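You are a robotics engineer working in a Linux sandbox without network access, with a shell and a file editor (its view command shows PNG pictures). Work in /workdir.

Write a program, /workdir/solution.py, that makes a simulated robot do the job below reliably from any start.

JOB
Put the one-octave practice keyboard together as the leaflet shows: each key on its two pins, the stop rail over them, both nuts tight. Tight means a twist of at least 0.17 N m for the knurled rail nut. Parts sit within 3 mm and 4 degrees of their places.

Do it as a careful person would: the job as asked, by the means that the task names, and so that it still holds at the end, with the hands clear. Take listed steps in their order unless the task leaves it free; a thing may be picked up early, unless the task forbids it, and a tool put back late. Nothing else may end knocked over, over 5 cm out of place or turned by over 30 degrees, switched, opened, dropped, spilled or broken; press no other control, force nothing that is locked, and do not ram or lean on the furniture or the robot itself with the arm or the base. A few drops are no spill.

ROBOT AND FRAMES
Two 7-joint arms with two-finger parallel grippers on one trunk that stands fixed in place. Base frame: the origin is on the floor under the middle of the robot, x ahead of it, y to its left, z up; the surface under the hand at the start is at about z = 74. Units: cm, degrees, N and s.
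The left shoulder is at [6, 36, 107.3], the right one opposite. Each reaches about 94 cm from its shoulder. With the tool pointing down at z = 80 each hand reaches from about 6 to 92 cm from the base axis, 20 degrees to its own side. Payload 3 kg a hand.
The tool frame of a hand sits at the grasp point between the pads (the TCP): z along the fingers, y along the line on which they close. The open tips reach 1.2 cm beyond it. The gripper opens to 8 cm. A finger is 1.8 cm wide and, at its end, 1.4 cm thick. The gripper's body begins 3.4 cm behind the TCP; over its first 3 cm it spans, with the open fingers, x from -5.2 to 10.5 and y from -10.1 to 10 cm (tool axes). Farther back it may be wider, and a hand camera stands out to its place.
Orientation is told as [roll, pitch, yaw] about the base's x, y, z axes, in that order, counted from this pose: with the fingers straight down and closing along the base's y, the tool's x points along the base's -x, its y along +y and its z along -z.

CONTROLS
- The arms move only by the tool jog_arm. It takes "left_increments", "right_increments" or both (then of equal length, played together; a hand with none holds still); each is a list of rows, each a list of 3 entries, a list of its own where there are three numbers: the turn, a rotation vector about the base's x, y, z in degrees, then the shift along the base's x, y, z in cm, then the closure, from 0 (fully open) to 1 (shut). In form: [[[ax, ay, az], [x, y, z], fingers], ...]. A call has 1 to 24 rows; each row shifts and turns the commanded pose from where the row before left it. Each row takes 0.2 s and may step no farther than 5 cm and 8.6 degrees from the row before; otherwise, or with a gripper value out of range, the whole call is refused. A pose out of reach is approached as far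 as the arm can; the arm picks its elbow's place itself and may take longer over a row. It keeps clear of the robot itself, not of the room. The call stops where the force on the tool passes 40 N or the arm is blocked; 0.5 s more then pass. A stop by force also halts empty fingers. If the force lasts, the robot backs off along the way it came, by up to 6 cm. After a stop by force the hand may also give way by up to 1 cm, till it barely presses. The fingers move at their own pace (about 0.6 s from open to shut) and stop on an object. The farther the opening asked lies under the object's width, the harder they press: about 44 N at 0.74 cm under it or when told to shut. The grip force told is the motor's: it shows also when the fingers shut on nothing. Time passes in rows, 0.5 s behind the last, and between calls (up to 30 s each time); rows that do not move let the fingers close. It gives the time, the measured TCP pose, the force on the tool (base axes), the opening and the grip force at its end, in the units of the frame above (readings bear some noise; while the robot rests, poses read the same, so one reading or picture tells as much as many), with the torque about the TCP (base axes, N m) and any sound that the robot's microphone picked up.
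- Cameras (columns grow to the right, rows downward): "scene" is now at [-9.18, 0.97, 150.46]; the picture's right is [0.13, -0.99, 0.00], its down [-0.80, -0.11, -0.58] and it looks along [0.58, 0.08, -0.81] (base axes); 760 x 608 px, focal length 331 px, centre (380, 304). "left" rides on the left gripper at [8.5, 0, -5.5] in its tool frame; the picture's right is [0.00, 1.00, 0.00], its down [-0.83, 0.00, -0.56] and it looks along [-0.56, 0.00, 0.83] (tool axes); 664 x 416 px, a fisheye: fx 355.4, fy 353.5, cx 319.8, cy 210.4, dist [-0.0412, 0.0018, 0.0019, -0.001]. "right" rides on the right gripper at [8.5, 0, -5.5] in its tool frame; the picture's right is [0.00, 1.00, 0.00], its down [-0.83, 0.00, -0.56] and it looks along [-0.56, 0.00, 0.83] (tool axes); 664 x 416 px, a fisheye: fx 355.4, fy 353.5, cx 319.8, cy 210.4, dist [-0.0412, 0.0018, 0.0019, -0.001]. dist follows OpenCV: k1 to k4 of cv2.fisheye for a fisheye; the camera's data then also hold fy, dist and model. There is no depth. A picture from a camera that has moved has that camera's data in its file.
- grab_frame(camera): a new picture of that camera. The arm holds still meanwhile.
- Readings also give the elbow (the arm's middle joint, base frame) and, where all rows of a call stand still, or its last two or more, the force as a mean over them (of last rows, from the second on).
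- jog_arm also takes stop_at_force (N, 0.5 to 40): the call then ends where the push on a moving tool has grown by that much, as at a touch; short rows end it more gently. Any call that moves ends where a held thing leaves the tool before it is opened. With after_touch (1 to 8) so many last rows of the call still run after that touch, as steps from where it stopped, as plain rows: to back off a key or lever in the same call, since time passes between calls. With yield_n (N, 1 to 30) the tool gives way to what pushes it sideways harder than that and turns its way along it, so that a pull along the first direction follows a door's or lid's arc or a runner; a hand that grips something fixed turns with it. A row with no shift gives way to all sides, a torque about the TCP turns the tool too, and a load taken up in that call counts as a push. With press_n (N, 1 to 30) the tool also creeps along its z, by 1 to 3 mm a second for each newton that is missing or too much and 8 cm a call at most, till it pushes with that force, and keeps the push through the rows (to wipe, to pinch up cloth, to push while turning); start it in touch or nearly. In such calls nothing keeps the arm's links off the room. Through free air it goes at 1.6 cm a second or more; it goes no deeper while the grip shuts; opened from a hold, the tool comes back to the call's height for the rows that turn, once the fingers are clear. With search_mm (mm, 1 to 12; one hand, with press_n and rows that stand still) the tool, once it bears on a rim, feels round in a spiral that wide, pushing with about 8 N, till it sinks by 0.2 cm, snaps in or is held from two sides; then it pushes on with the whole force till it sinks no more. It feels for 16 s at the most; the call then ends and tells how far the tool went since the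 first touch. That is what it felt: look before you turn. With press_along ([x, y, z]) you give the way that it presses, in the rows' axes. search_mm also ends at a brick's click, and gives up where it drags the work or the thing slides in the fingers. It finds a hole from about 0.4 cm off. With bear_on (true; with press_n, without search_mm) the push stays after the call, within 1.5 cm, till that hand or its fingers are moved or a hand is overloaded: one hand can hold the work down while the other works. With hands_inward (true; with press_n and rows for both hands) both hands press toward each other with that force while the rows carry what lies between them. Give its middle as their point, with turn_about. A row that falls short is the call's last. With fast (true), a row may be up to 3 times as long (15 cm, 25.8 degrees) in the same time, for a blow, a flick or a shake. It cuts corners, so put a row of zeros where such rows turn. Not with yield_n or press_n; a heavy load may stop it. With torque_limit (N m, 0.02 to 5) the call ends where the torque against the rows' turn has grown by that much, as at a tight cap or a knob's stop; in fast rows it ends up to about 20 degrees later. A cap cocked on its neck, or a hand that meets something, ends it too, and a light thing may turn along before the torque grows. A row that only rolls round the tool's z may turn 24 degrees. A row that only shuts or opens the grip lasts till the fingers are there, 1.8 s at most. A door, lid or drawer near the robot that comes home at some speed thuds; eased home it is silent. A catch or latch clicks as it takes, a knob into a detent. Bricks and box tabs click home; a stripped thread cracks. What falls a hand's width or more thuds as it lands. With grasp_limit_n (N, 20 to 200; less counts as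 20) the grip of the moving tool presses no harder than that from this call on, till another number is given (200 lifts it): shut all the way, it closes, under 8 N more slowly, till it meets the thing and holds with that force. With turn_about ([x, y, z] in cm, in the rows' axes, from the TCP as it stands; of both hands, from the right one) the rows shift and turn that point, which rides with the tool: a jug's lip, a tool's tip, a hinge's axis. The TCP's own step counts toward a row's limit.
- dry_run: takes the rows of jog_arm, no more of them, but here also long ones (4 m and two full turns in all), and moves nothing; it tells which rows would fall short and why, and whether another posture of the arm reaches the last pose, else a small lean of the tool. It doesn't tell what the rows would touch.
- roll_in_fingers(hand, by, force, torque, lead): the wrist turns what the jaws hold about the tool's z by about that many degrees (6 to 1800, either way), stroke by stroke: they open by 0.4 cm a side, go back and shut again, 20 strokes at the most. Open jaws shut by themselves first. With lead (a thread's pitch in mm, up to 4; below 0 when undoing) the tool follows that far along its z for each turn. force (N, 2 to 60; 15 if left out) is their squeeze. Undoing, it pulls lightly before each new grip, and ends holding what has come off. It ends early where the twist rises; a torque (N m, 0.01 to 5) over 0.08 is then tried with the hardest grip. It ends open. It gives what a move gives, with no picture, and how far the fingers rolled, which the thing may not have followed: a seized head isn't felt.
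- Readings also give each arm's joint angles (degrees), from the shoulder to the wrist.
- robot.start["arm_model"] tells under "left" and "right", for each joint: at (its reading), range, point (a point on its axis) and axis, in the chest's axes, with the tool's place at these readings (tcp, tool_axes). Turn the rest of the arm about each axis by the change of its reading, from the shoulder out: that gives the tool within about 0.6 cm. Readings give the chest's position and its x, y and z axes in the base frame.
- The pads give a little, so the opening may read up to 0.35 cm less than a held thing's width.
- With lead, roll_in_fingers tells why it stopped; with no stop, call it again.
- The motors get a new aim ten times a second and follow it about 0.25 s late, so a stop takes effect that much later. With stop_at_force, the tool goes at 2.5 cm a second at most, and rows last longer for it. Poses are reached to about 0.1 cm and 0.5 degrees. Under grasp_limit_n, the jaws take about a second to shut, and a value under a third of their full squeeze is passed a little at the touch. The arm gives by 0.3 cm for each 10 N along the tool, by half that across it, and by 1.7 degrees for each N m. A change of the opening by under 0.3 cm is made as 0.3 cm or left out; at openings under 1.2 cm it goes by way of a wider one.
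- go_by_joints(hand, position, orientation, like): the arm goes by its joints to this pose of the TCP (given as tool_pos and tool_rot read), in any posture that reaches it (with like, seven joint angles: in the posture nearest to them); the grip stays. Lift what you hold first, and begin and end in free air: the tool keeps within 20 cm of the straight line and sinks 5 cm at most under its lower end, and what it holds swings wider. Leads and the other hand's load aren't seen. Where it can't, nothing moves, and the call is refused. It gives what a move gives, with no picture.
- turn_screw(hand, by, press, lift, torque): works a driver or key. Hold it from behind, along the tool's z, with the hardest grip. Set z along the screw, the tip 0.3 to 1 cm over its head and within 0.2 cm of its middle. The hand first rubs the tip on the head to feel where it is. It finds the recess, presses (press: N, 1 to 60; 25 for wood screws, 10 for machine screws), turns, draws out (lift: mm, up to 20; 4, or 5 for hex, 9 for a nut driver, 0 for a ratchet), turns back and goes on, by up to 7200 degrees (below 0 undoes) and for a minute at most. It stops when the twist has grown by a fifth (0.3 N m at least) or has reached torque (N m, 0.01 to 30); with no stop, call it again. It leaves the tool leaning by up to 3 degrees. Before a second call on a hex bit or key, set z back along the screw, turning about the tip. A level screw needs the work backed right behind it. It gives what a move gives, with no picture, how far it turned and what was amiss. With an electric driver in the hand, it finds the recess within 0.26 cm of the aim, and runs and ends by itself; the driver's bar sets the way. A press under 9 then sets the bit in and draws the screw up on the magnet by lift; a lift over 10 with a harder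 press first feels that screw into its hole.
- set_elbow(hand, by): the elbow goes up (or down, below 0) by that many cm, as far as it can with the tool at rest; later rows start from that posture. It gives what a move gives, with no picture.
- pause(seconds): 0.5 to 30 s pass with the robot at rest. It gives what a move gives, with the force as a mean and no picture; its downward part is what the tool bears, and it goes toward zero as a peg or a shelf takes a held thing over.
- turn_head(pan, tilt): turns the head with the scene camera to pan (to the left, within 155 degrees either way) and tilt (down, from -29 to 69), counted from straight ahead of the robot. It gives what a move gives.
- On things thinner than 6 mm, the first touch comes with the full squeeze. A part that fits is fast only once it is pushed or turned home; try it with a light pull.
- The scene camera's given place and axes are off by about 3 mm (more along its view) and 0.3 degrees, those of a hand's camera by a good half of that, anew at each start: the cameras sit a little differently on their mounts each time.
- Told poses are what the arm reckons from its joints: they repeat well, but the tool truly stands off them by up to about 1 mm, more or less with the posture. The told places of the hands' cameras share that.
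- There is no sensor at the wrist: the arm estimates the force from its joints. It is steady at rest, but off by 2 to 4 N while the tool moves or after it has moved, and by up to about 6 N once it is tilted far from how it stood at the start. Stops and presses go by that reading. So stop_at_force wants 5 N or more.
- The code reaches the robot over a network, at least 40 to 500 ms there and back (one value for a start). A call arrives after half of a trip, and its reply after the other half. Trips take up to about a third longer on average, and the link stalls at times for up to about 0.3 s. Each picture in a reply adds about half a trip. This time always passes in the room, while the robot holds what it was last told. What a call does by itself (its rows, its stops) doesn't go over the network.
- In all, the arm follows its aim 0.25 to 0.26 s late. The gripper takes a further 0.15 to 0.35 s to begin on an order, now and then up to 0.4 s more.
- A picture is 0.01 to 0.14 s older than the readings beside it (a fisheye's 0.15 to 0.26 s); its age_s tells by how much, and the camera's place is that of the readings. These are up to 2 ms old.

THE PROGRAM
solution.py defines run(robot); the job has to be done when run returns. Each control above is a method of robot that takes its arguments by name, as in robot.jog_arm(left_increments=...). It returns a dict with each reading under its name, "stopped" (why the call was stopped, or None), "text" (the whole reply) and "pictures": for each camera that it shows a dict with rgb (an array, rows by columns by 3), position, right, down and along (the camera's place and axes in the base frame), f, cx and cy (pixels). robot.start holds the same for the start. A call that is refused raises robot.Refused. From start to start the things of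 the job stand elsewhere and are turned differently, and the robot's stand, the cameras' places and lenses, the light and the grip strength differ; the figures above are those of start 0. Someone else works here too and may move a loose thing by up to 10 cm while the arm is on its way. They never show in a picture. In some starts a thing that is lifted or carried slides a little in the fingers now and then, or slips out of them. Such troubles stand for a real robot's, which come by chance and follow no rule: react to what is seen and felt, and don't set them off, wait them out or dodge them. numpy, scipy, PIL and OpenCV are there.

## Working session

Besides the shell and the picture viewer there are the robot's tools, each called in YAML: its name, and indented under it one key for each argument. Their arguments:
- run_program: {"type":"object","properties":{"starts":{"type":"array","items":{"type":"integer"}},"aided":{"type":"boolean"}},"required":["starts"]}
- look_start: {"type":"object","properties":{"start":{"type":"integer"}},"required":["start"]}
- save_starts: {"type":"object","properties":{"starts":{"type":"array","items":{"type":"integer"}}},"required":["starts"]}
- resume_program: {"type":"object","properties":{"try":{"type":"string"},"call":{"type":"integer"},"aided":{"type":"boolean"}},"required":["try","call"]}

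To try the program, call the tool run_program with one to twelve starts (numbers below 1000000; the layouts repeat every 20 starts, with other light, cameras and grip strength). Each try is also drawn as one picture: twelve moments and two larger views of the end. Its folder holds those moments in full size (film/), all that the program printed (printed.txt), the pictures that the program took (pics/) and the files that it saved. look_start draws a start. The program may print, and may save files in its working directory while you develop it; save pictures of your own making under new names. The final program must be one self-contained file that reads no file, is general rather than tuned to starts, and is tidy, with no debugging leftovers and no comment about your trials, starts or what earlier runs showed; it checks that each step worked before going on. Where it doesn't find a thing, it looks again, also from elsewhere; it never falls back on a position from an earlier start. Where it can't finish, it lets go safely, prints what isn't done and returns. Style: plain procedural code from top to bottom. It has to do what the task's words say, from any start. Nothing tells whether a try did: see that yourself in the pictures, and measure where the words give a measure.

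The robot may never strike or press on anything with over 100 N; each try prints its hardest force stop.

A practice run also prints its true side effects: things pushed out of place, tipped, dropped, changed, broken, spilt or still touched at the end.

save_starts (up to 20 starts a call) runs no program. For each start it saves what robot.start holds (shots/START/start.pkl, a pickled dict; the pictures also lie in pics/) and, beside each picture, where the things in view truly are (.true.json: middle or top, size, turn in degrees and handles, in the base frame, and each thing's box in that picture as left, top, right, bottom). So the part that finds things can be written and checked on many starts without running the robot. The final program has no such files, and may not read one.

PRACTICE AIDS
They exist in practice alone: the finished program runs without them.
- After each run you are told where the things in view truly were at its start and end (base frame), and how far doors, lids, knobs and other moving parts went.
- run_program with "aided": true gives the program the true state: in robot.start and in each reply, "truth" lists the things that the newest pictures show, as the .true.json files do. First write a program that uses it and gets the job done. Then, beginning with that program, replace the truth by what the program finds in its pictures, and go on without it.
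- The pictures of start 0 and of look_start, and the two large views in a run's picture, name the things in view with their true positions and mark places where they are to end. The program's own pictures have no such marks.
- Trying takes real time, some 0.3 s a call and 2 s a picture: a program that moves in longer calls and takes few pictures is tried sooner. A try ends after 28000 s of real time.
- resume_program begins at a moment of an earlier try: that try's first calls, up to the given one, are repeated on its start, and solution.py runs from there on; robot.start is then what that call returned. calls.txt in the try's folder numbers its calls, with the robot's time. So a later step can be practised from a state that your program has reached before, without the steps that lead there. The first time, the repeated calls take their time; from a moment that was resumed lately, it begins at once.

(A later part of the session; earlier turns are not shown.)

View /workdir/runs/037_start102/film.png

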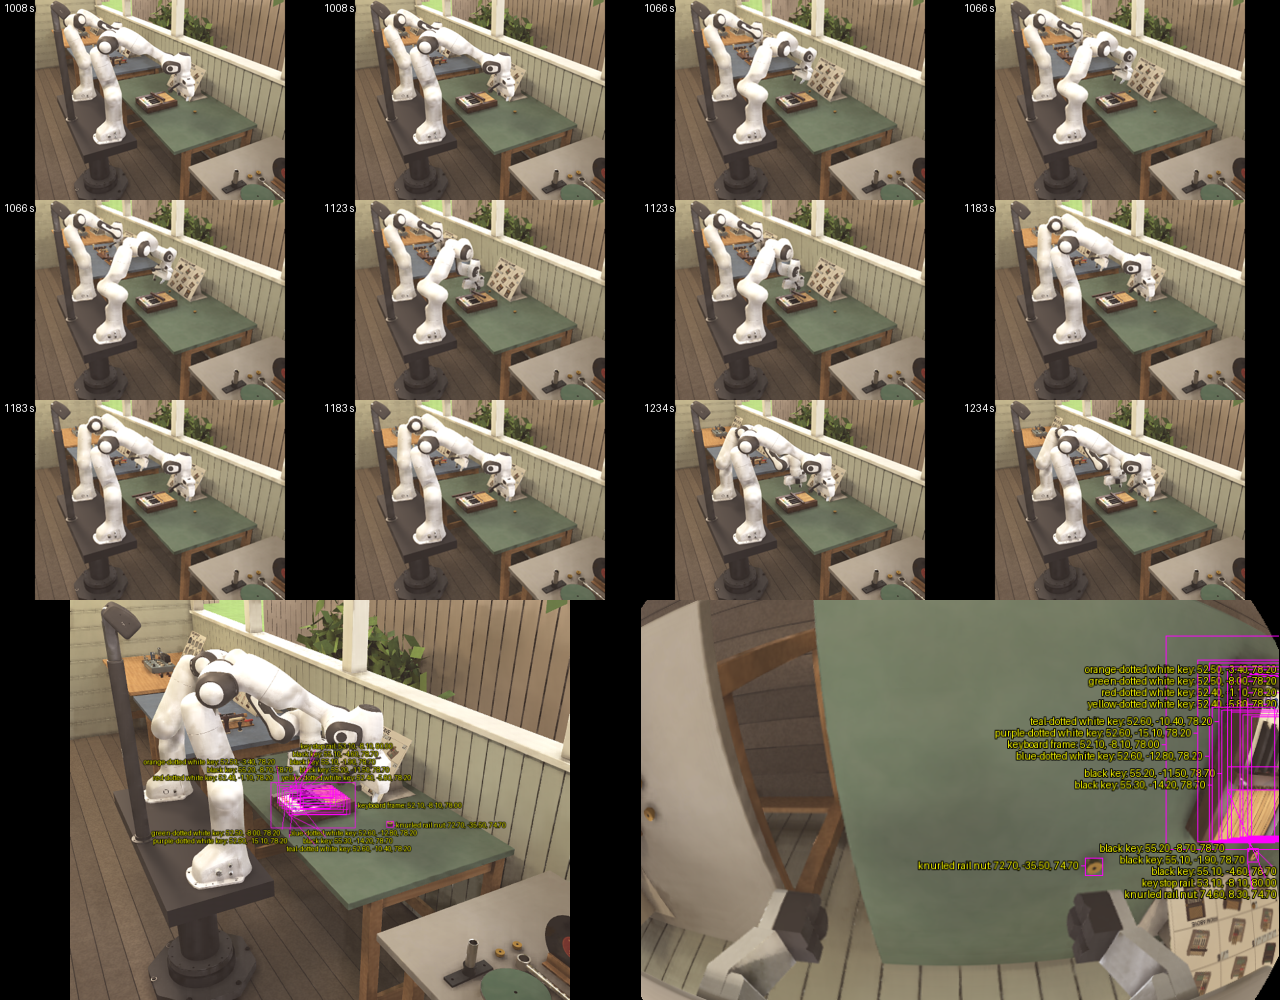

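run_program:
  starts: [112,113,114,115,116,117,118,119,120,121,122,123]

```text
start 112: the program ran to its end; ended at 1270 s after 487 calls; force stops 0; side effects: none; picture: runs/038_start112/film.png
truly, at the start (base frame, cm): keyboard frame middle [55.1, 2.8, 78.0], turned -85.0 degrees; yellow-dotted white key middle [54.6, 19.1, 74.9], turned -87.0 degrees; black key middle [58.4, 23.5, 75.4], turned -92.0 degrees; blue-dotted white key middle [52.5, 29.1, 74.9], turned -85.0 degrees; red-dotted white key middle [54.9, 35.3, 74.9], turned -88.0 degrees; black key middle [55.6, 39.8, 75.4], turned -88.0 degrees; green-dotted white key middle [52.8, 50.6, 74.9], turned -123.0 degrees; black key middle [58.3, -13.7, 75.4], turned -94.0 degrees; purple-dotted white key middle [54.5, -17.7, 74.9], turned -90.0 degrees; black key middle [55.3, -23.6, 75.4], turned -79.0 degrees; orange-dotted white key middle [52.1, -32.9, 74.9], turned -95.0 degrees; black key middle [76.9, -30.6, 75.4], turned -134.0 degrees; teal-dotted white key middle [53.6, -50.4, 74.9], turned -51.0 degrees; key stop rail middle [77.3, 28.6, 74.7], turned 105.0 degrees; knurled rail nut middle [83.4, -1.1, 74.7], turned 175.0 degrees; knurled rail nut middle [73.7, -15.8, 74.7], turned -139.0 degrees
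truly, at the end (base frame, cm): keyboard frame middle [55.0, 2.8, 78.0], turned -85.0 degrees; yellow-dotted white key middle [55.1, 5.1, 78.2], turned -85.0 degrees; black key middle [58.3, -0.4, 78.7], turned -85.0 degrees; blue-dotted white key middle [55.8, -1.9, 78.2], turned -85.0 degrees; red-dotted white key middle [54.7, 9.8, 78.2], turned -85.0 degrees; black key middle [57.4, 9.2, 78.7], turned -85.0 degrees; green-dotted white key middle [55.4, 2.9, 78.2], turned -85.0 degrees; black key middle [58.5, -3.1, 78.7], turned -85.0 degrees; purple-dotted white key middle [56.0, -4.2, 78.2], turned -85.0 degrees; black key middle [58.0, 2.4, 78.7], turned -84.0 degrees; orange-dotted white key middle [55.0, 7.4, 78.2], turned -85.0 degrees; black key middle [57.7, 6.4, 78.7], turned -85.0 degrees; teal-dotted white key middle [55.6, 0.5, 78.2], turned -85.0 degrees; key stop rail middle [56.0, 2.8, 80.0], turned 95.0 degrees; knurled rail nut middle [56.8, -7.0, 81.4], turned 33.0 degrees; knurled rail nut middle [55.1, 12.7, 81.4], turned 72.0 degrees

start 113: the program ran to its end; ended at 1224 s after 597 calls; force stops 0; side effects: none; picture: runs/038_start113/film.png
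truly, at the start (base frame, cm): keyboard frame middle [50.1, 13.5, 78.0], turned -90.0 degrees; yellow-dotted white key middle [52.2, 29.7, 74.9], turned -87.0 degrees; black key middle [53.2, 34.1, 75.4], turned -87.0 degrees; blue-dotted white key middle [50.4, 38.8, 74.9], turned -92.0 degrees; red-dotted white key middle [46.9, 44.2, 74.9], turned -91.0 degrees; black key middle [63.9, 58.9, 75.4], turned 83.0 degrees; green-dotted white key middle [70.8, 49.7, 74.9], turned 90.0 degrees; black key middle [55.1, -3.0, 75.4], turned 94.0 degrees; purple-dotted white key middle [50.1, -7.5, 74.9], turned -90.0 degrees; black key middle [50.5, -11.5, 75.4], turned -87.0 degrees; orange-dotted white key middle [50.1, -18.1, 74.9], turned 95.0 degrees; black key middle [76.3, -16.0, 75.4], turned 86.0 degrees; teal-dotted white key middle [54.0, -39.9, 74.9], turned 48.0 degrees; key stop rail middle [69.9, 17.4, 74.7], turned -92.0 degrees; knurled rail nut middle [70.4, -10.3, 74.7], turned -81.0 degrees; knurled rail nut middle [38.7, -24.7, 74.7], turned 45.0 degrees
truly, at the end (base frame, cm): keyboard frame middle [50.1, 13.5, 78.0], turned -91.0 degrees; yellow-dotted white key middle [50.4, 15.8, 78.2], turned -91.0 degrees; black key middle [53.0, 16.8, 78.7], turned -91.0 degrees; blue-dotted white key middle [50.4, 8.7, 78.2], turned -90.0 degrees; red-dotted white key middle [50.5, 20.5, 78.2], turned -91.0 degrees; black key middle [53.1, 10.1, 78.7], turned -90.0 degrees; green-dotted white key middle [50.4, 13.5, 78.2], turned -90.0 degrees; black key middle [52.9, 7.3, 78.7], turned -90.0 degrees; purple-dotted white key middle [50.4, 6.4, 78.2], turned -90.0 degrees; black key middle [53.0, 12.7, 78.7], turned -90.0 degrees; orange-dotted white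 key middle [50.5, 18.2, 78.2], turned -91.0 degrees; black key middle [53.1, 19.6, 78.7], turned -90.0 degrees; teal-dotted white key middle [50.5, 11.1, 78.2], turned -90.0 degrees; key stop rail middle [51.1, 13.4, 80.0], turned -90.0 degrees; knurled rail nut middle [51.0, 3.6, 81.4], turned 153.0 degrees; knurled rail nut middle [51.2, 23.4, 81.4], turned 64.0 degrees
Trying again: the left arm was stopped: stopped in row 11 (left hand): the held thing left the tool; the commanded pose is now the measured one

start 114: the program ran to its end; ended at 1274 s after 529 calls; force stops 0; side effects: none; picture: runs/038_start114/film.png
truly, at the start (base frame, cm): keyboard frame middle [44.1, 9.3, 78.0], turned -88.0 degrees; yellow-dotted white key middle [44.5, 24.3, 74.9], turned -90.0 degrees; black key middle [47.1, 29.2, 75.4], turned -90.0 degrees; blue-dotted white key middle [44.3, 33.4, 74.9], turned -88.0 degrees; red-dotted white key middle [42.5, 39.1, 74.9], turned -89.0 degrees; black key middle [49.4, 47.0, 75.4], turned -88.0 degrees; green-dotted white key middle [49.4, 54.8, 74.9], turned 85.0 degrees; black key middle [44.6, -8.3, 75.4], turned -95.0 degrees; purple-dotted white key middle [59.1, -15.9, 74.9], turned -87.0 degrees; black key middle [47.0, -20.9, 75.4], turned -95.0 degrees; orange-dotted white key middle [42.1, -24.9, 74.9], turned -90.0 degrees; black key middle [52.1, -28.8, 75.4], turned -91.0 degrees; teal-dotted white key middle [45.4, -34.5, 74.9], turned -97.0 degrees; key stop rail middle [66.8, 39.0, 74.7], turned -69.0 degrees; knurled rail nut middle [64.6, -23.7, 74.7], turned -118.0 degrees; knurled rail nut middle [75.4, -31.6, 74.7], turned -173.0 degrees
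truly, at the end (base frame, cm): keyboard frame middle [44.0, 9.3, 78.0], turned -88.0 degrees; yellow-dotted white key middle [44.4, 11.7, 78.2], turned -88.0 degrees; black key middle [47.2, 6.0, 78.7], turned -88.0 degrees; blue-dotted white key middle [44.6, 4.6, 78.2], turned -87.0 degrees; red-dotted white key middle [44.2, 16.3, 78.2], turned -88.0 degrees; black key middle [46.8, 15.6, 78.7], turned -88.0 degrees; green-dotted white key middle [44.4, 9.4, 78.2], turned -88.0 degrees; black key middle [47.2, 3.2, 78.7], turned -88.0 degrees; purple-dotted white key middle [44.7, 2.3, 78.2], turned -88.0 degrees; black key middle [47.1, 8.7, 78.7], turned -88.0 degrees; orange-dotted white key middle [44.2, 14.0, 78.2], turned -88.0 degrees; black key middle [46.9, 12.8, 78.7], turned -88.0 degrees; teal-dotted white key middle [44.6, 6.9, 78.2], turned -88.0 degrees; key stop rail middle [45.1, 9.3, 80.0], turned -88.0 degrees; knurled rail nut middle [45.4, -0.6, 81.4], turned 34.0 degrees; knurled rail nut middle [44.7, 19.2, 81.4], turned -146.0 degrees
Trying again: the right arm was stopped: stopped in row 8 (right hand): the held thing left the tool; the commanded pose is now the measured one
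Trying again: the right arm was stopped: stopped in row 4 (right hand): the held thing left the tool; the commanded pose is now the measured one

start 115: the program ran to its end; ended at 1095 s after 497 calls; force stops 0; side effects: none; picture: runs/038_start115/film.png
truly, at the start (base frame, cm): keyboard frame middle [50.9, -1.1, 78.0], turned -93.0 degrees; yellow-dotted white key middle [48.4, 19.6, 74.9], turned -89.0 degrees; black key middle [56.9, 15.2, 75.4], turned -94.0 degrees; blue-dotted white key middle [49.8, 28.7, 74.9], turned -87.0 degrees; red-dotted white key middle [48.8, 35.1, 74.9], turned -95.0 degrees; black key middle [52.2, 40.1, 75.4], turned -93.0 degrees; green-dotted white key middle [58.2, 50.5, 74.9], turned 65.0 degrees; black key middle [75.8, -33.2, 75.4], turned -31.0 degrees; purple-dotted white key middle [54.9, -18.0, 74.9], turned -98.0 degrees; black key middle [51.5, -24.4, 75.4], turned -91.0 degrees; orange-dotted white key middle [52.6, -30.2, 74.9], turned 93.0 degrees; black key middle [47.1, -36.4, 75.4], turned -99.0 degrees; teal-dotted white key middle [46.0, -50.3, 74.9], turned -50.0 degrees; key stop rail middle [82.3, 35.0, 74.7], turned 41.0 degrees; knurled rail nut middle [64.5, -47.5, 74.7], turned -78.0 degrees; knurled rail nut middle [73.1, -10.0, 74.7], turned -155.0 degrees
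truly, at the end (base frame, cm): keyboard frame middle [50.7, -1.1, 78.0], turned -93.0 degrees; yellow-dotted white key middle [51.1, 1.2, 78.2], turned -93.0 degrees; black key middle [53.4, -7.4, 78.7], turned -93.0 degrees; blue-dotted white key middle [50.9, -5.8, 78.2], turned -93.0 degrees; red-dotted white key middle [51.5, 6.0, 78.2], turned -93.0 degrees; black key middle [54.0, 5.0, 78.7], turned -93.0 degrees; green-dotted white key middle [51.1, -1.0, 78.2], turned -93.0 degrees; black key middle [53.7, -1.9, 78.7], turned -93.0 degrees; purple-dotted white key middle [50.8, -8.1, 78.2], turned -93.0 degrees; black key middle [53.6, -4.6, 78.7], turned -93.0 degrees; orange-dotted white key middle [51.4, 3.6, 78.2], turned -93.0 degrees; black key middle [53.9, 2.2, 78.7], turned -93.0 degrees; teal-dotted white key middle [51.0, -3.4, 78.2], turned -93.0 degrees; key stop rail middle [51.6, -1.1, 80.0], turned 87.0 degrees; knurled rail nut middle [52.2, 8.8, 81.4], turned -14.0 degrees; knurled rail nut middle [51.2, -11.0, 81.4], turned -1.0 degrees
Trying again: the nut has been moved

start 116: the program ran to its end; ended at 1169 s after 482 calls; force stops 0; side effects: none; picture: runs/038_start116/film.png
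truly, at the start (base frame, cm): keyboard frame middle [39.5, -2.3, 78.0], turned -84.0 degrees; yellow-dotted white key middle [38.6, 13.7, 74.9], turned -92.0 degrees; black key middle [41.9, 19.5, 75.4], turned -86.0 degrees; blue-dotted white key middle [40.0, 27.1, 74.9], turned -81.0 degrees; red-dotted white key middle [62.7, 12.0, 74.9], turned -177.0 degrees; black key middle [39.5, 34.0, 75.4], turned -87.0 degrees; green-dotted white key middle [39.5, 39.4, 74.9], turned -90.0 degrees; black key middle [42.0, -18.2, 75.4], turned -89.0 degrees; purple-dotted white key middle [39.7, -23.8, 74.9], turned -85.0 degrees; black key middle [42.1, -28.4, 75.4], turned -90.0 degrees; orange-dotted white key middle [41.8, -32.8, 74.9], turned -88.0 degrees; black key middle [53.4, -40.5, 75.4], turned 92.0 degrees; teal-dotted white key middle [47.9, -48.9, 74.9], turned 81.0 degrees; key stop rail middle [63.6, 45.1, 74.7], turned 170.0 degrees; knurled rail nut middle [60.4, -23.2, 74.7], turned 43.0 degrees; knurled rail nut middle [59.8, -15.7, 74.7], turned 37.0 degrees
truly, at the end (base frame, cm): keyboard frame middle [39.5, -2.4, 78.0], turned -84.0 degrees; yellow-dotted white key middle [39.6, 0.0, 78.2], turned -84.0 degrees; black key middle [42.8, -5.5, 78.7], turned -84.0 degrees; blue-dotted white key middle [40.3, -7.1, 78.2], turned -84.0 degrees; red-dotted white key middle [39.1, 4.6, 78.2], turned -84.0 degrees; black key middle [42.1, 1.3, 78.7], turned -84.0 degrees; green-dotted white key middle [39.8, -2.3, 78.2], turned -84.0 degrees; black key middle [43.0, -8.2, 78.7], turned -84.0 degrees; purple-dotted white key middle [40.6, -9.4, 78.2], turned -84.0 degrees; black key middle [42.5, -2.8, 78.7], turned -84.0 degrees; orange-dotted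 white key middle [39.4, 2.3, 78.2], turned -84.0 degrees; black key middle [41.8, 4.0, 78.7], turned -84.0 degrees; teal-dotted white key middle [40.1, -4.7, 78.2], turned -84.0 degrees; key stop rail middle [40.4, -2.2, 80.0], turned 96.0 degrees; knurled rail nut middle [39.4, 7.5, 81.4], turned 70.0 degrees; knurled rail nut middle [41.5, -12.2, 81.4], turned -124.0 degrees

start 117: the program ran to its end; ended at 1223 s after 449 calls; force stops 0; side effects: none; picture: runs/038_start117/film.png
truly, at the start (base frame, cm): keyboard frame middle [55.1, 3.3, 78.0], turned -93.0 degrees; yellow-dotted white key middle [56.1, 25.2, 74.9], turned -93.0 degrees; black key middle [61.3, 20.3, 75.4], turned -94.0 degrees; blue-dotted white key middle [54.6, 34.2, 74.9], turned -88.0 degrees; red-dotted white key middle [54.5, 39.1, 74.9], turned -90.0 degrees; black key middle [80.3, 23.8, 75.4], turned -176.0 degrees; green-dotted white key middle [57.1, 45.4, 74.9], turned -98.0 degrees; black key middle [75.4, -14.3, 75.4], turned -2.0 degrees; purple-dotted white key middle [57.0, -12.3, 74.9], turned -92.0 degrees; black key middle [51.0, -18.5, 75.4], turned -93.0 degrees; orange-dotted white key middle [52.0, -24.3, 74.9], turned -94.0 degrees; black key middle [55.4, -30.9, 75.4], turned -93.0 degrees; teal-dotted white key middle [53.1, -37.9, 74.9], turned -79.0 degrees; key stop rail middle [74.9, 39.2, 74.7], turned 83.0 degrees; knurled rail nut middle [82.1, -30.6, 74.7], turned 28.0 degrees; knurled rail nut middle [75.6, -34.4, 74.7], turned -121.0 degrees
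truly, at the end (base frame, cm): keyboard frame middle [54.9, 3.2, 78.0], turned -93.0 degrees; yellow-dotted white key middle [55.3, 5.6, 78.2], turned -93.0 degrees; black key middle [57.7, -0.3, 78.7], turned -93.0 degrees; blue-dotted white key middle [55.1, -1.4, 78.2], turned -93.0 degrees; red-dotted white key middle [55.7, 10.3, 78.2], turned -93.0 degrees; black key middle [57.6, -3.0, 78.7], turned -93.0 degrees; green-dotted white key middle [55.3, 3.3, 78.2], turned -93.0 degrees; black key middle [57.9, 2.5, 78.7], turned -93.0 degrees; purple-dotted white key middle [54.9, -3.8, 78.2], turned -93.0 degrees; black key middle [58.1, 6.5, 78.7], turned -93.0 degrees; orange-dotted white key middle [55.5, 7.9, 78.2], turned -93.0 degrees; black key middle [58.2, 9.2, 78.7], turned -93.0 degrees; teal-dotted white key middle [55.1, 0.8, 78.2], turned -93.0 degrees; key stop rail middle [55.8, 3.2, 80.0], turned 87.0 degrees; knurled rail nut middle [55.4, -6.7, 81.4], turned -87.0 degrees; knurled rail nut middle [56.4, 13.1, 81.4], turned -92.0 degrees

start 118: the program ran to its end; ended at 1587 s after 742 calls; force stops 0; side effects: none; picture: runs/038_start118/film.png
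truly, at the start (base frame, cm): keyboard frame middle [49.7, -1.4, 78.0], turned -86.0 degrees; yellow-dotted white key middle [51.1, 14.8, 74.9], turned -87.0 degrees; black key middle [44.9, 20.6, 75.4], turned 98.0 degrees; blue-dotted white key middle [47.9, 52.9, 74.9], turned -77.0 degrees; red-dotted white key middle [50.6, 29.8, 74.9], turned -83.0 degrees; black key middle [48.9, 37.9, 75.4], turned -84.0 degrees; green-dotted white key middle [51.9, 43.4, 74.9], turned -87.0 degrees; black key middle [47.9, -17.3, 75.4], turned -82.0 degrees; purple-dotted white key middle [48.7, -24.5, 74.9], turned -97.0 degrees; black key middle [76.4, -40.8, 75.4], turned 59.0 degrees; orange-dotted white key middle [46.9, -31.5, 74.9], turned -92.0 degrees; black key middle [60.4, -50.7, 75.4], turned -86.0 degrees; teal-dotted white key middle [47.4, -42.2, 74.9], turned 86.0 degrees; key stop rail middle [69.2, 35.7, 74.7], turned -94.0 degrees; knurled rail nut middle [68.5, 2.3, 74.7], turned 141.0 degrees; knurled rail nut middle [69.2, -30.3, 74.7], turned 114.0 degrees
truly, at the end (base frame, cm): keyboard frame middle [49.7, -1.4, 78.0], turned -86.0 degrees; yellow-dotted white key middle [49.9, 0.9, 78.2], turned -86.0 degrees; black key middle [52.9, -4.6, 78.7], turned -86.0 degrees; blue-dotted white key middle [50.4, -6.1, 78.2], turned -86.0 degrees; red-dotted white key middle [49.6, 5.7, 78.2], turned -86.0 degrees; black key middle [52.7, -1.9, 78.7], turned -86.0 degrees; green-dotted white key middle [50.1, -1.3, 78.2], turned -86.0 degrees; black key middle [52.9, -7.3, 78.7], turned -86.0 degrees; purple-dotted white key middle [50.5, -8.4, 78.2], turned -86.0 degrees; black key middle [52.4, 2.2, 78.7], turned -86.0 degrees; orange-dotted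 white key middle [49.8, 3.3, 78.2], turned -86.0 degrees; black key middle [52.2, 5.0, 78.7], turned -86.0 degrees; teal-dotted white key middle [50.2, -3.7, 78.2], turned -86.0 degrees; key stop rail middle [50.7, -1.4, 80.0], turned -86.0 degrees; knurled rail nut middle [51.3, -11.2, 81.4], turned -145.0 degrees; knurled rail nut middle [50.0, 8.5, 81.4], turned -153.0 degrees
Trying again: the left arm was stopped: stopped in row 4 (left hand): the held thing left the tool; the commanded pose is now the measured one
Trying again: the F has been moved
Trying again: the right arm was stopped: stopped in row 5 (right hand): the held thing left the tool; the commanded pose is now the measured one
Trying again: the nut is not where it was
Trying again: the right arm was stopped: stopped in row 4 (right hand): the held thing left the tool; the commanded pose is now the measured one

start 119: the program ran to its end; ended at 1349 s after 520 calls; force stops 0; side effects: none; picture: runs/038_start119/film.png
truly, at the start (base frame, cm): keyboard frame middle [64.5, -7.7, 78.0], turned 90.0 degrees; yellow-dotted white key middle [85.6, 28.2, 74.9], turned 165.0 degrees; black key middle [58.9, 13.4, 75.4], turned -87.0 degrees; blue-dotted white key middle [53.2, 18.3, 74.9], turned -86.0 degrees; red-dotted white key middle [56.7, 27.3, 74.9], turned -89.0 degrees; black key middle [75.0, 22.8, 75.4], turned -13.0 degrees; green-dotted white key middle [55.1, 41.7, 74.9], turned 111.0 degrees; black key middle [56.9, -22.6, 75.4], turned -93.0 degrees; purple-dotted white key middle [58.8, -27.7, 74.9], turned -93.0 degrees; black key middle [59.8, -33.7, 75.4], turned -96.0 degrees; orange-dotted white key middle [51.8, -39.7, 74.9], turned -95.0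 degrees; black key middle [78.3, -45.9, 75.4], turned 87.0 degrees; teal-dotted white key middle [52.0, -49.1, 74.9], turned -89.0 degrees; key stop rail middle [68.3, 8.2, 74.7], turned 174.0 degrees; knurled rail nut middle [77.2, -30.1, 74.7], turned 26.0 degrees; knurled rail nut middle [70.8, -57.8, 74.7], turned 124.0 degrees
truly, at the end (base frame, cm): keyboard frame middle [64.4, -7.7, 78.0], turned 89.0 degrees; yellow-dotted white key middle [64.0, -10.0, 78.2], turned 89.0 degrees; black key middle [61.4, -4.3, 78.7], turned 90.0 degrees; blue-dotted white key middle [64.0, -2.9, 78.2], turned 89.0 degrees; red-dotted white key middle [63.9, -14.7, 78.2], turned 89.0 degrees; black key middle [61.4, -6.9, 78.7], turned 89.0 degrees; green-dotted white key middle [64.0, -7.7, 78.2], turned 90.0 degrees; black key middle [61.5, -1.5, 78.7], turned 89.0 degrees; purple-dotted white key middle [64.1, -0.6, 78.2], turned 89.0 degrees; black key middle [61.3, -11.1, 78.7], turned 89.0 degrees; orange-dotted white key middle [63.9, -12.3, 78.2], turned 89.0 degrees; black key middle [61.3, -13.8, 78.7], turned 90.0 degrees; teal-dotted white key middle [64.0, -5.3, 78.2], turned 89.0 degrees; key stop rail middle [63.3, -7.7, 80.0], turned -90.0 degrees; knurled rail nut middle [63.4, 2.2, 81.4], turned 53.0 degrees; knurled rail nut middle [63.3, -17.6, 81.4], turned 6.0 degrees
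Trying again: the left arm was stopped: stopped in row 4 (left hand): the held thing left the tool; the commanded pose is now the measured one

start 120: the program ran to its end; ended at 1033 s after 482 calls; force stops 0; side effects: none; picture: runs/038_start120/film.png
truly, at the start (base frame, cm): keyboard frame middle [45.4, 0.9, 78.0], turned -89.0 degrees; yellow-dotted white key middle [44.4, 17.7, 74.9], turned -85.0 degrees; black key middle [55.1, 23.3, 75.4], turned -84.0 degrees; blue-dotted white key middle [45.2, 28.9, 74.9], turned -89.0 degrees; red-dotted white key middle [43.1, 35.7, 74.9], turned -91.0 degrees; black key middle [48.1, 40.0, 75.4], turned -90.0 degrees; green-dotted white key middle [45.2, 54.3, 74.9], turned -152.0 degrees; black key middle [47.1, -13.0, 75.4], turned -90.0 degrees; purple-dotted white key middle [53.8, -47.4, 74.9], turned 93.0 degrees; black key middle [45.9, -22.1, 75.4], turned -86.0 degrees; orange-dotted white key middle [63.3, -30.5, 74.9], turned -171.0 degrees; black key middle [40.4, -31.1, 75.4], turned -83.0 degrees; teal-dotted white key middle [44.9, -37.7, 74.9], turned -83.0 degrees; key stop rail middle [73.1, 36.8, 74.7], turned -45.0 degrees; knurled rail nut middle [54.5, -26.5, 74.7], turned 169.0 degrees; knurled rail nut middle [54.9, -17.3, 74.7], turned 33.0 degrees
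truly, at the end (base frame, cm): keyboard frame middle [45.1, 0.7, 78.0], turned -89.0 degrees; yellow-dotted white key middle [45.4, 3.1, 78.2], turned -89.0 degrees; black key middle [48.1, 0.1, 78.7], turned -88.0 degrees; blue-dotted white key middle [45.6, -4.0, 78.2], turned -89.0 degrees; red-dotted white key middle [45.4, 7.8, 78.2], turned -89.0 degrees; black key middle [48.1, 4.2, 78.7], turned -89.0 degrees; green-dotted white key middle [45.5, 0.8, 78.2], turned -89.0 degrees; black key middle [48.2, -5.4, 78.7], turned -89.0 degrees; purple-dotted white key middle [45.6, -6.3, 78.2], turned -89.0 degrees; black key middle [48.1, -2.7, 78.7], turned -89.0 degrees; orange-dotted white key middle [45.4, 5.4, 78.2], turned -89.0 degrees; black key middle [48.0, 7.0, 78.7], turned -89.0 degrees; teal-dotted white key middle [45.5, -1.6, 78.2], turned -89.0 degrees; key stop rail middle [46.0, 0.7, 80.0], turned -89.0 degrees; knurled rail nut middle [45.9, 10.6, 81.4], turned -175.0 degrees; knurled rail nut middle [46.3, -9.2, 81.4], turned -116.0 degrees
Trying again: the left arm was stopped: stopped in row 4 (left hand): the held thing left the tool; the commanded pose is now the measured one

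start 121: the program ran to its end; ended at 1293 s after 552 calls; force stops 0; side effects: none; picture: runs/038_start121/film.png
truly, at the start (base frame, cm): keyboard frame middle [53.7, 3.0, 78.0], turned 87.0 degrees; yellow-dotted white key middle [49.0, 19.4, 74.9], turned -86.0 degrees; black key middle [76.1, 21.1, 75.4], turned 159.0 degrees; blue-dotted white key middle [50.8, 26.5, 74.9], turned -97.0 degrees; red-dotted white key middle [46.9, 33.1, 74.9], turned -95.0 degrees; black key middle [45.0, 40.3, 75.4], turned -92.0 degrees; green-dotted white key middle [53.7, 53.3, 74.9], turned -136.0 degrees; black key middle [44.2, -13.6, 75.4], turned -95.0 degrees; purple-dotted white key middle [65.2, -19.0, 74.9], turned 93.0 degrees; black key middle [50.1, -24.8, 75.4], turned -88.0 degrees; orange-dotted white key middle [50.6, -29.1, 74.9], turned -90.0 degrees; black key middle [44.1, -34.7, 75.4], turned 89.0 degrees; teal-dotted white key middle [44.5, -46.8, 74.9], turned 47.0 degrees; key stop rail middle [68.1, 29.1, 74.7], turned 92.0 degrees; knurled rail nut middle [70.7, -39.9, 74.7], turned -53.0 degrees; knurled rail nut middle [72.8, -2.4, 74.7], turned -80.0 degrees
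truly, at the end (base frame, cm): keyboard frame middle [53.6, 3.0, 78.0], turned 86.0 degrees; yellow-dotted white key middle [53.1, 0.7, 78.2], turned 86.0 degrees; black key middle [50.9, 6.7, 78.7], turned 86.0 degrees; blue-dotted white key middle [53.5, 7.8, 78.2], turned 86.0 degrees; red-dotted white key middle [52.8, -4.0, 78.2], turned 86.0 degrees; black key middle [50.2, -2.9, 78.7], turned 86.0 degrees; green-dotted white key middle [53.2, 2.9, 78.2], turned 87.0 degrees; black key middle [51.0, 9.4, 78.7], turned 86.0 degrees; purple-dotted white key middle [53.7, 10.1, 78.2], turned 86.0 degrees; black key middle [50.6, 3.9, 78.7], turned 86.0 degrees; orange-dotted white key middle [52.9, -1.6, 78.2], turned 86.0 degrees; black key middle [50.4, -0.2, 78.7], turned 87.0 degrees; teal-dotted white key middle [53.4, 5.4, 78.2], turned 86.0 degrees; key stop rail middle [52.6, 3.0, 80.0], turned -94.0 degrees; knurled rail nut middle [52.0, -6.8, 81.4], turned -166.0 degrees; knurled rail nut middle [53.3, 13.0, 81.4], turned -171.0 degrees
Trying again: the E has been moved
Trying again: the right arm was stopped: stopped in row 4 (right hand): the held thing left the tool; the commanded pose is now the measured one

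start 122: the program ran to its end; ended at 1042 s after 455 calls; force stops 0; side effects: none; picture: runs/038_start122/film.png
truly, at the start (base frame, cm): keyboard frame middle [52.1, -8.0, 78.0], turned -89.0 degrees; yellow-dotted white key middle [51.3, 7.9, 74.9], turned -90.0 degrees; black key middle [58.1, 13.4, 75.4], turned -94.0 degrees; blue-dotted white key middle [51.5, 19.8, 74.9], turned -92.0 degrees; red-dotted white key middle [51.3, 25.7, 74.9], turned -87.0 degrees; black key middle [52.1, 29.8, 75.4], turned -90.0 degrees; green-dotted white key middle [49.8, 34.8, 74.9], turned -89.0 degrees; black key middle [72.7, -17.9, 75.4], turned 163.0 degrees; purple-dotted white key middle [53.2, -23.9, 74.9], turned -95.0 degrees; black key middle [47.0, -56.2, 75.4], turned 72.0 degrees; orange-dotted white key middle [51.2, -41.6, 74.9], turned -92.0 degrees; black key middle [56.2, -33.6, 75.4], turned -109.0 degrees; teal-dotted white key middle [56.6, -48.0, 74.9], turned -86.0 degrees; key stop rail middle [57.9, 42.2, 74.7], turned 169.0 degrees; knurled rail nut middle [74.6, 8.3, 74.7], turned -22.0 degrees; knurled rail nut middle [72.7, -35.5, 74.7], turned -12.0 degrees
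truly, at the end (base frame, cm): keyboard frame middle [51.9, -8.2, 78.0], turned -89.0 degrees; yellow-dotted white key middle [52.2, -5.9, 78.2], turned -89.0 degrees; black key middle [55.0, -11.6, 78.7], turned -89.0 degrees; blue-dotted white key middle [52.4, -12.9, 78.2], turned -89.0 degrees; red-dotted white key middle [52.2, -1.2, 78.2], turned -89.0 degrees; black key middle [55.0, -8.8, 78.7], turned -89.0 degrees; green-dotted white key middle [52.3, -8.1, 78.2], turned -89.0 degrees; black key middle [54.9, -14.4, 78.7], turned -89.0 degrees; purple-dotted white key middle [52.4, -15.3, 78.2], turned -89.0 degrees; black key middle [54.9, -2.0, 78.7], turned -89.0 degrees; orange-dotted white key middle [52.3, -3.5, 78.2], turned -89.0 degrees; black key middle [54.9, -4.7, 78.7], turned -89.0 degrees; teal-dotted white key middle [52.3, -10.5, 78.2], turned -89.0 degrees; key stop rail middle [52.9, -8.3, 80.0], turned -90.0 degrees; knurled rail nut middle [53.1, -18.1, 81.4], turned -94.0 degrees; knurled rail nut middle [52.8, 1.7, 81.4], turned 19.0 degrees

start 123: the program ran to its end; ended at 1087 s after 504 calls; force stops 0; side effects: none; picture: runs/038_start123/film.png
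truly, at the start (base frame, cm): keyboard frame middle [53.3, -5.9, 78.0], turned -89.0 degrees; yellow-dotted white key middle [78.6, 10.8, 74.9], turned -179.0 degrees; black key middle [57.6, 13.4, 75.4], turned -91.0 degrees; blue-dotted white key middle [55.7, 19.1, 74.9], turned -96.0 degrees; red-dotted white key middle [52.3, 25.4, 74.9], turned -89.0 degrees; black key middle [52.9, 34.1, 75.4], turned -92.0 degrees; green-dotted white key middle [52.0, 42.3, 74.9], turned 105.0 degrees; black key middle [59.8, -54.3, 75.4], turned 93.0 degrees; purple-dotted white key middle [64.6, -23.4, 74.9], turned -88.0 degrees; black key middle [66.6, -30.0, 75.4], turned -102.0 degrees; orange-dotted white key middle [58.2, -40.0, 74.9], turned -101.0 degrees; black key middle [57.8, -46.0, 75.4], turned 89.0 degrees; teal-dotted white key middle [54.5, -49.3, 74.9], turned -90.0 degrees; key stop rail middle [72.8, 20.7, 74.7], turned -88.0 degrees; knurled rail nut middle [82.8, -46.4, 74.7], turned 180.0 degrees; knurled rail nut middle [77.6, -9.6, 74.7], turned 90.0 degrees
truly, at the end (base frame, cm): keyboard frame middle [53.2, -5.9, 78.0], turned -89.0 degrees; yellow-dotted white key middle [53.5, -3.5, 78.2], turned -89.0 degrees; black key middle [56.3, -9.2, 78.7], turned -89.0 degrees; blue-dotted white key middle [53.7, -10.5, 78.2], turned -89.0 degrees; red-dotted white key middle [53.5, 1.2, 78.2], turned -89.0 degrees; black key middle [56.1, 0.3, 78.7], turned -89.0 degrees; green-dotted white key middle [53.6, -5.8, 78.2], turned -89.0 degrees; black key middle [56.3, -12.0, 78.7], turned -88.0 degrees; purple-dotted white key middle [53.7, -12.9, 78.2], turned -89.0 degrees; black key middle [56.2, -2.4, 78.7], turned -89.0 degrees; orange-dotted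 white key middle [53.5, -1.2, 78.2], turned -89.0 degrees; black key middle [56.3, -6.5, 78.7], turned -89.0 degrees; teal-dotted white key middle [53.7, -8.2, 78.2], turned -88.0 degrees; key stop rail middle [54.2, -5.9, 80.0], turned -89.0 degrees; knurled rail nut middle [54.0, 4.0, 81.4], turned -131.0 degrees; knurled rail nut middle [54.4, -15.8, 81.4], turned -54.0 degrees
Trying again: the D has been moved
Trying again: the fingers met something on the way to the G
```

```bash
cd /workdir; md5sum solution.py tmp/solution_038.py runs/038_start112/solution.py; ls runs/038_start112; for s in $(seq 112 123); do echo -n "$s rolls: "; grep -c roll_in_fingers runs/038_start$s/calls.txt; cat runs/038_start$s/printed.txt | cut -c1-130; done; grep roll_in runs/038_start112/calls.txt | head -30
```

```text
b1ceaf973c699bb13f9c2fd4a4ccbd63  solution.py
b1ceaf973c699bb13f9c2fd4a4ccbd63  tmp/solution_038.py
b1ceaf973c699bb13f9c2fd4a4ccbd63  runs/038_start112/solution.py
calls.txt
film
film.png
pics
printed.txt
solution.py
112 rolls: 12
113 rolls: 10
Trying again: the left arm was stopped: stopped in row 11 (left hand): the held thing left the tool; the commanded pose is now the
114 rolls: 9
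Trying again: the right arm was stopped: stopped in row 8 (right hand): the held thing left the tool; the commanded pose is now th
Trying again: the right arm was stopped: stopped in row 4 (right hand): the held thing left the tool; the commanded pose is now th
115 rolls: 11
Trying again: the nut has been moved
116 rolls: 11
117 rolls: 10
118 rolls: 10
Trying again: the left arm was stopped: stopped in row 4 (left hand): the held thing left the tool; the commanded pose is now the 
Trying again: the F has been moved
Trying again: the right arm was stopped: stopped in row 5 (right hand): the held thing left the tool; the commanded pose is now th
Trying again: the nut is not where it was
Trying again: the right arm was stopped: stopped in row 4 (right hand): the held thing left the tool; the commanded pose is now th
119 rolls: 10
Trying again: the left arm was stopped: stopped in row 4 (left hand): the held thing left the tool; the commanded pose is now the 
120 rolls: 9
Trying again: the left arm was stopped: stopped in row 4 (left hand): the held thing left the tool; the commanded pose is now the 
121 rolls: 11
Trying again: the E has been moved
Trying again: the right arm was stopped: stopped in row 4 (right hand): the held thing left the tool; the commanded pose is now th
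122 rolls: 10
123 rolls: 9
Trying again: the D has been moved
Trying again: the fingers met something on the way to the G
411 777.4 s roll_in_fingers
414 830.5 s roll_in_fingers
417 883.7 s roll_in_fingers
420 912.5 s roll_in_fingers
423 937.5 s roll_in_fingers
426 970.4 s roll_in_fingers
429 993.4 s roll_in_fingers
470 1116.4 s roll_in_fingers
473 1168.3 s roll_in_fingers
476 1220.1 s roll_in_fingers
479 1244.0 s roll_in_fingers
482 1258.4 s roll_in_fingers
```

```bash
cd /workdir; cat > tmp/chk038.py <<'E'
import numpy as np
# frame; yellow, black, blue, red, black, green, black, purple, black, orange, black, teal; rail; nut, nut
D={
112:"55.0 2.8 -85;55.1 5.1 -85;58.3 -0.4 -85;55.8 -1.9 -85;54.7 9.8 -85;57.4 9.2 -85;55.4 2.9 -85;58.5 -3.1 -85;56.0 -4.2 -85;58.0 2.4 -84;55.0 7.4 -85;57.7 6.4 -85;55.6 0.5 -85;56.0 2.8 95;56.8 -7.0 0;55.1 12.7 0",
113:"50.1 13.5 -91;50.4 15.8 -91;53.0 16.8 -91;50.4 8.7 -90;50.5 20.5 -91;53.1 10.1 -90;50.4 13.5 -90;52.9 7.3 -90;50.4 6.4 -90;53.0 12.7 -90;50.5 18.2 -91;53.1 19.6 -90;50.5 11.1 -90;51.1 13.4 -90;51.0 3.6 0;51.2 23.4 0",
114:"44.0 9.3 -88;44.4 11.7 -88;47.2 6.0 -88;44.6 4.6 -87;44.2 16.3 -88;46.8 15.6 -88;44.4 9.4 -88;47.2 3.2 -88;44.7 2.3 -88;47.1 8.7 -88;44.2 14.0 -88;46.9 12.8 -88;44.6 6.9 -88;45.1 9.3 -88;45.4 -0.6 0;44.7 19.2 0",
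115:"50.7 -1.1 -93;51.1 1.2 -93;53.4 -7.4 -93;50.9 -5.8 -93;51.5 6.0 -93;54.0 5.0 -93;51.1 -1.0 -93;53.7 -1.9 -93;50.8 -8.1 -93;53.6 -4.6 -93;51.4 3.6 -93;53.9 2.2 -93;51.0 -3.4 -93;51.6 -1.1 87;52.2 8.8 0;51.2 -11.0 0",
116:"39.5 -2.4 -84;39.6 0.0 -84;42.8 -5.5 -84;40.3 -7.1 -84;39.1 4.6 -84;42.1 1.3 -84;39.8 -2.3 -84;43.0 -8.2 -84;40.6 -9.4 -84;42.5 -2.8 -84;39.4 2.3 -84;41.8 4.0 -84;40.1 -4.7 -84;40.4 -2.2 96;39.4 7.5 0;41.5 -12.2 0",
117:"54.9 3.2 -93;55.3 5.6 -93;57.7 -0.3 -93;55.1 -1.4 -93;55.7 10.3 -93;57.6 -3.0 -93;55.3 3.3 -93;57.9 2.5 -93;54.9 -3.8 -93;58.1 6.5 -93;55.5 7.9 -93;58.2 9.2 -93;55.1 0.8 -93;55.8 3.2 87;55.4 -6.7 0;56.4 13.1 0",
118:"49.7 -1.4 -86;49.9 0.9 -86;52.9 -4.6 -86;50.4 -6.1 -86;49.6 5.7 -86;52.7 -1.9 -86;50.1 -1.3 -86;52.9 -7.3 -86;50.5 -8.4 -86;52.4 2.2 -86;49.8 3.3 -86;52.2 5.0 -86;50.2 -3.7 -86;50.7 -1.4 -86;51.3 -11.2 0;50.0 8.5 0",
119:"64.4 -7.7 89;64.0 -10.0 89;61.4 -4.3 90;64.0 -2.9 89;63.9 -14.7 89;61.4 -6.9 89;64.0 -7.7 90;61.5 -1.5 89;64.1 -0.6 89;61.3 -11.1 89;63.9 -12.3 89;61.3 -13.8 90;64.0 -5.3 89;63.3 -7.7 -90;63.4 2.2 0;63.3 -17.6 0",
120:"45.1 0.7 -89;45.4 3.1 -89;48.1 0.1 -88;45.6 -4.0 -89;45.4 7.8 -89;48.1 4.2 -89;45.5 0.8 -89;48.2 -5.4 -89;45.6 -6.3 -89;48.1 -2.7 -89;45.4 5.4 -89;48.0 7.0 -89;45.5 -1.6 -89;46.0 0.7 -89;45.9 10.6 0;46.3 -9.2 0",
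121:"53.6 3.0 86;53.1 0.7 86;50.9 6.7 86;53.5 7.8 86;52.8 -4.0 86;50.2 -2.9 86;53.2 2.9 87;51.0 9.4 86;53.7 10.1 86;50.6 3.9 86;52.9 -1.6 86;50.4 -0.2 87;53.4 5.4 86;52.6 3.0 -94;52.0 -6.8 0;53.3 13.0 0",
122:"51.9 -8.2 -89;52.2 -5.9 -89;55.0 -11.6 -89;52.4 -12.9 -89;52.2 -1.2 -89;55.0 -8.8 -89;52.3 -8.1 -89;54.9 -14.4 -89;52.4 -15.3 -89;54.9 -2.0 -89;52.3 -3.5 -89;54.9 -4.7 -89;52.3 -10.5 -89;52.9 -8.3 -90;53.1 -18.1 0;52.8 1.7 0",
123:"53.2 -5.9 -89;53.5 -3.5 -89;56.3 -9.2 -89;53.7 -10.5 -89;53.5 1.2 -89;56.1 0.3 -89;53.6 -5.8 -89;56.3 -12.0 -88;53.7 -12.9 -89;56.2 -2.4 -89;53.5 -1.2 -89;56.3 -6.5 -89;53.7 -8.2 -88;54.2 -5.9 -89;54.0 4.0 0;54.4 -15.8 0"}
P=1.37;W={1:2,3:5,4:0,6:3,8:6,10:1,12:4}
for s,t in D.items():
    a=np.array([[float(v) for v in p.split()] for p in t.split(';')]);y=np.radians(a[0,2])
    loc=(a[:,:2]-a[0,:2])@np.array([[np.cos(y),-np.sin(y)],[np.sin(y),np.cos(y)]])
    e=[loc[i]-((k-3)*P*12/7,0.31) for i,k in W.items()]
    b=loc[[2,5,7,9,11]];b=b[b[:,0].argsort()];e+=list(b-np.c_[(np.array([1,3,6,8,10])-5.5)*P,[2.91]*5])
    n=loc[14:];n=n[n[:,0].argsort()];e+=[loc[13]-(0,1)]+list(n-[(-9.9,1),(9.9,1)])
    print(s,'worst offset %.2f cm'%np.linalg.norm(e,axis=1).max(),'worst turn',np.abs((a[1:14,2]-a[0,2]+90)%180-90).max())
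E
python tmp/chk038.py
```

```text
112 worst offset 0.15 cm worst turn 1.0
113 worst offset 0.17 cm worst turn 1.0
114 worst offset 0.22 cm worst turn 1.0
115 worst offset 0.19 cm worst turn 0.0
116 worst offset 0.13 cm worst turn 0.0
117 worst offset 0.19 cm worst turn 0.0
118 worst offset 0.14 cm worst turn 0.0
119 worst offset 0.20 cm worst turn 1.0
120 worst offset 0.15 cm worst turn 1.0
121 worst offset 0.15 cm worst turn 1.0
122 worst offset 0.20 cm worst turn 1.0
123 worst offset 0.18 cm worst turn 1.0
```

View /workdir/runs/038_start118/film.png

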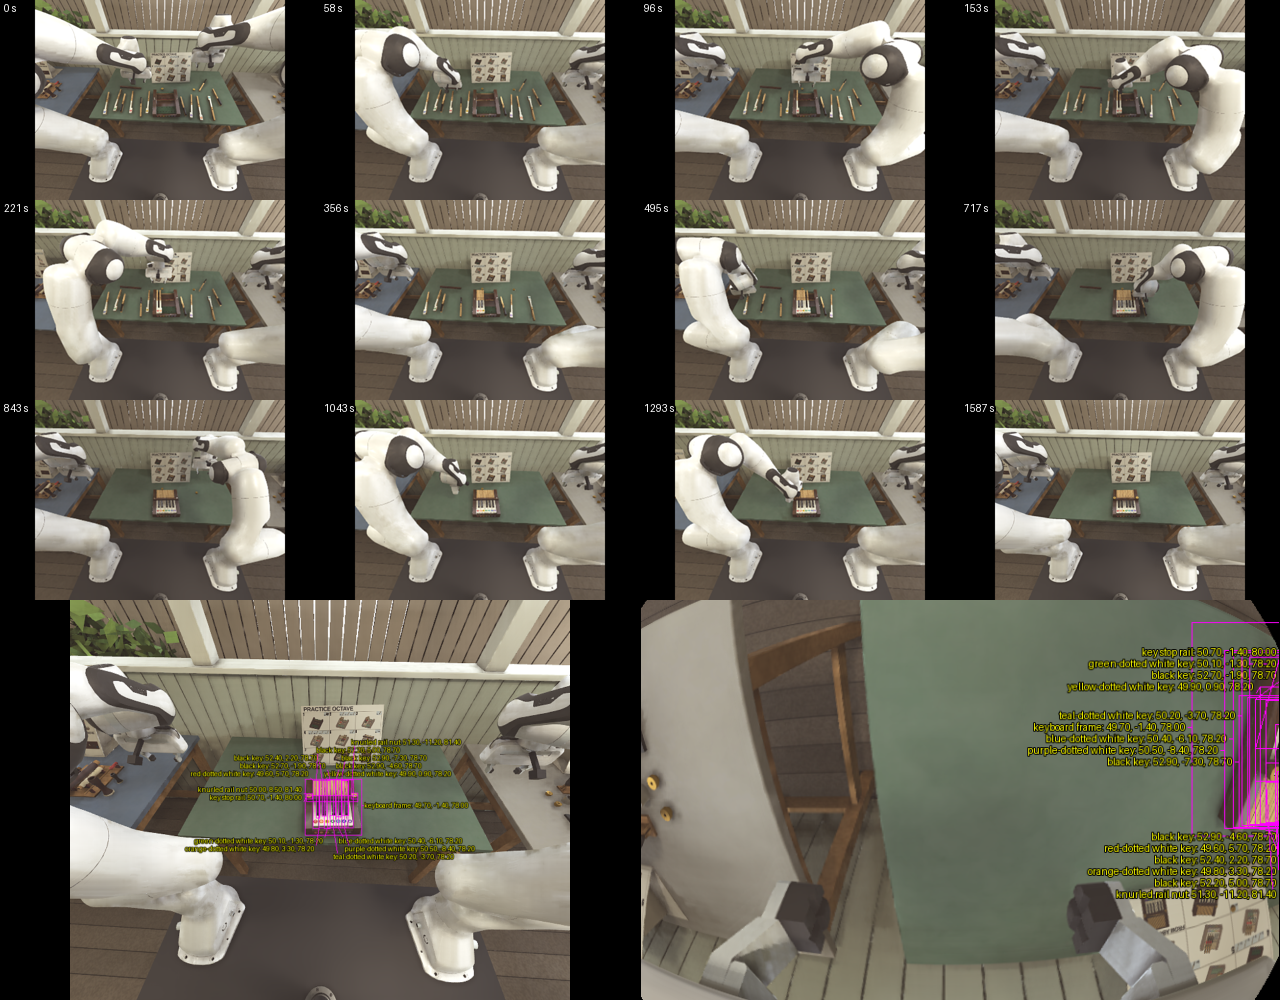

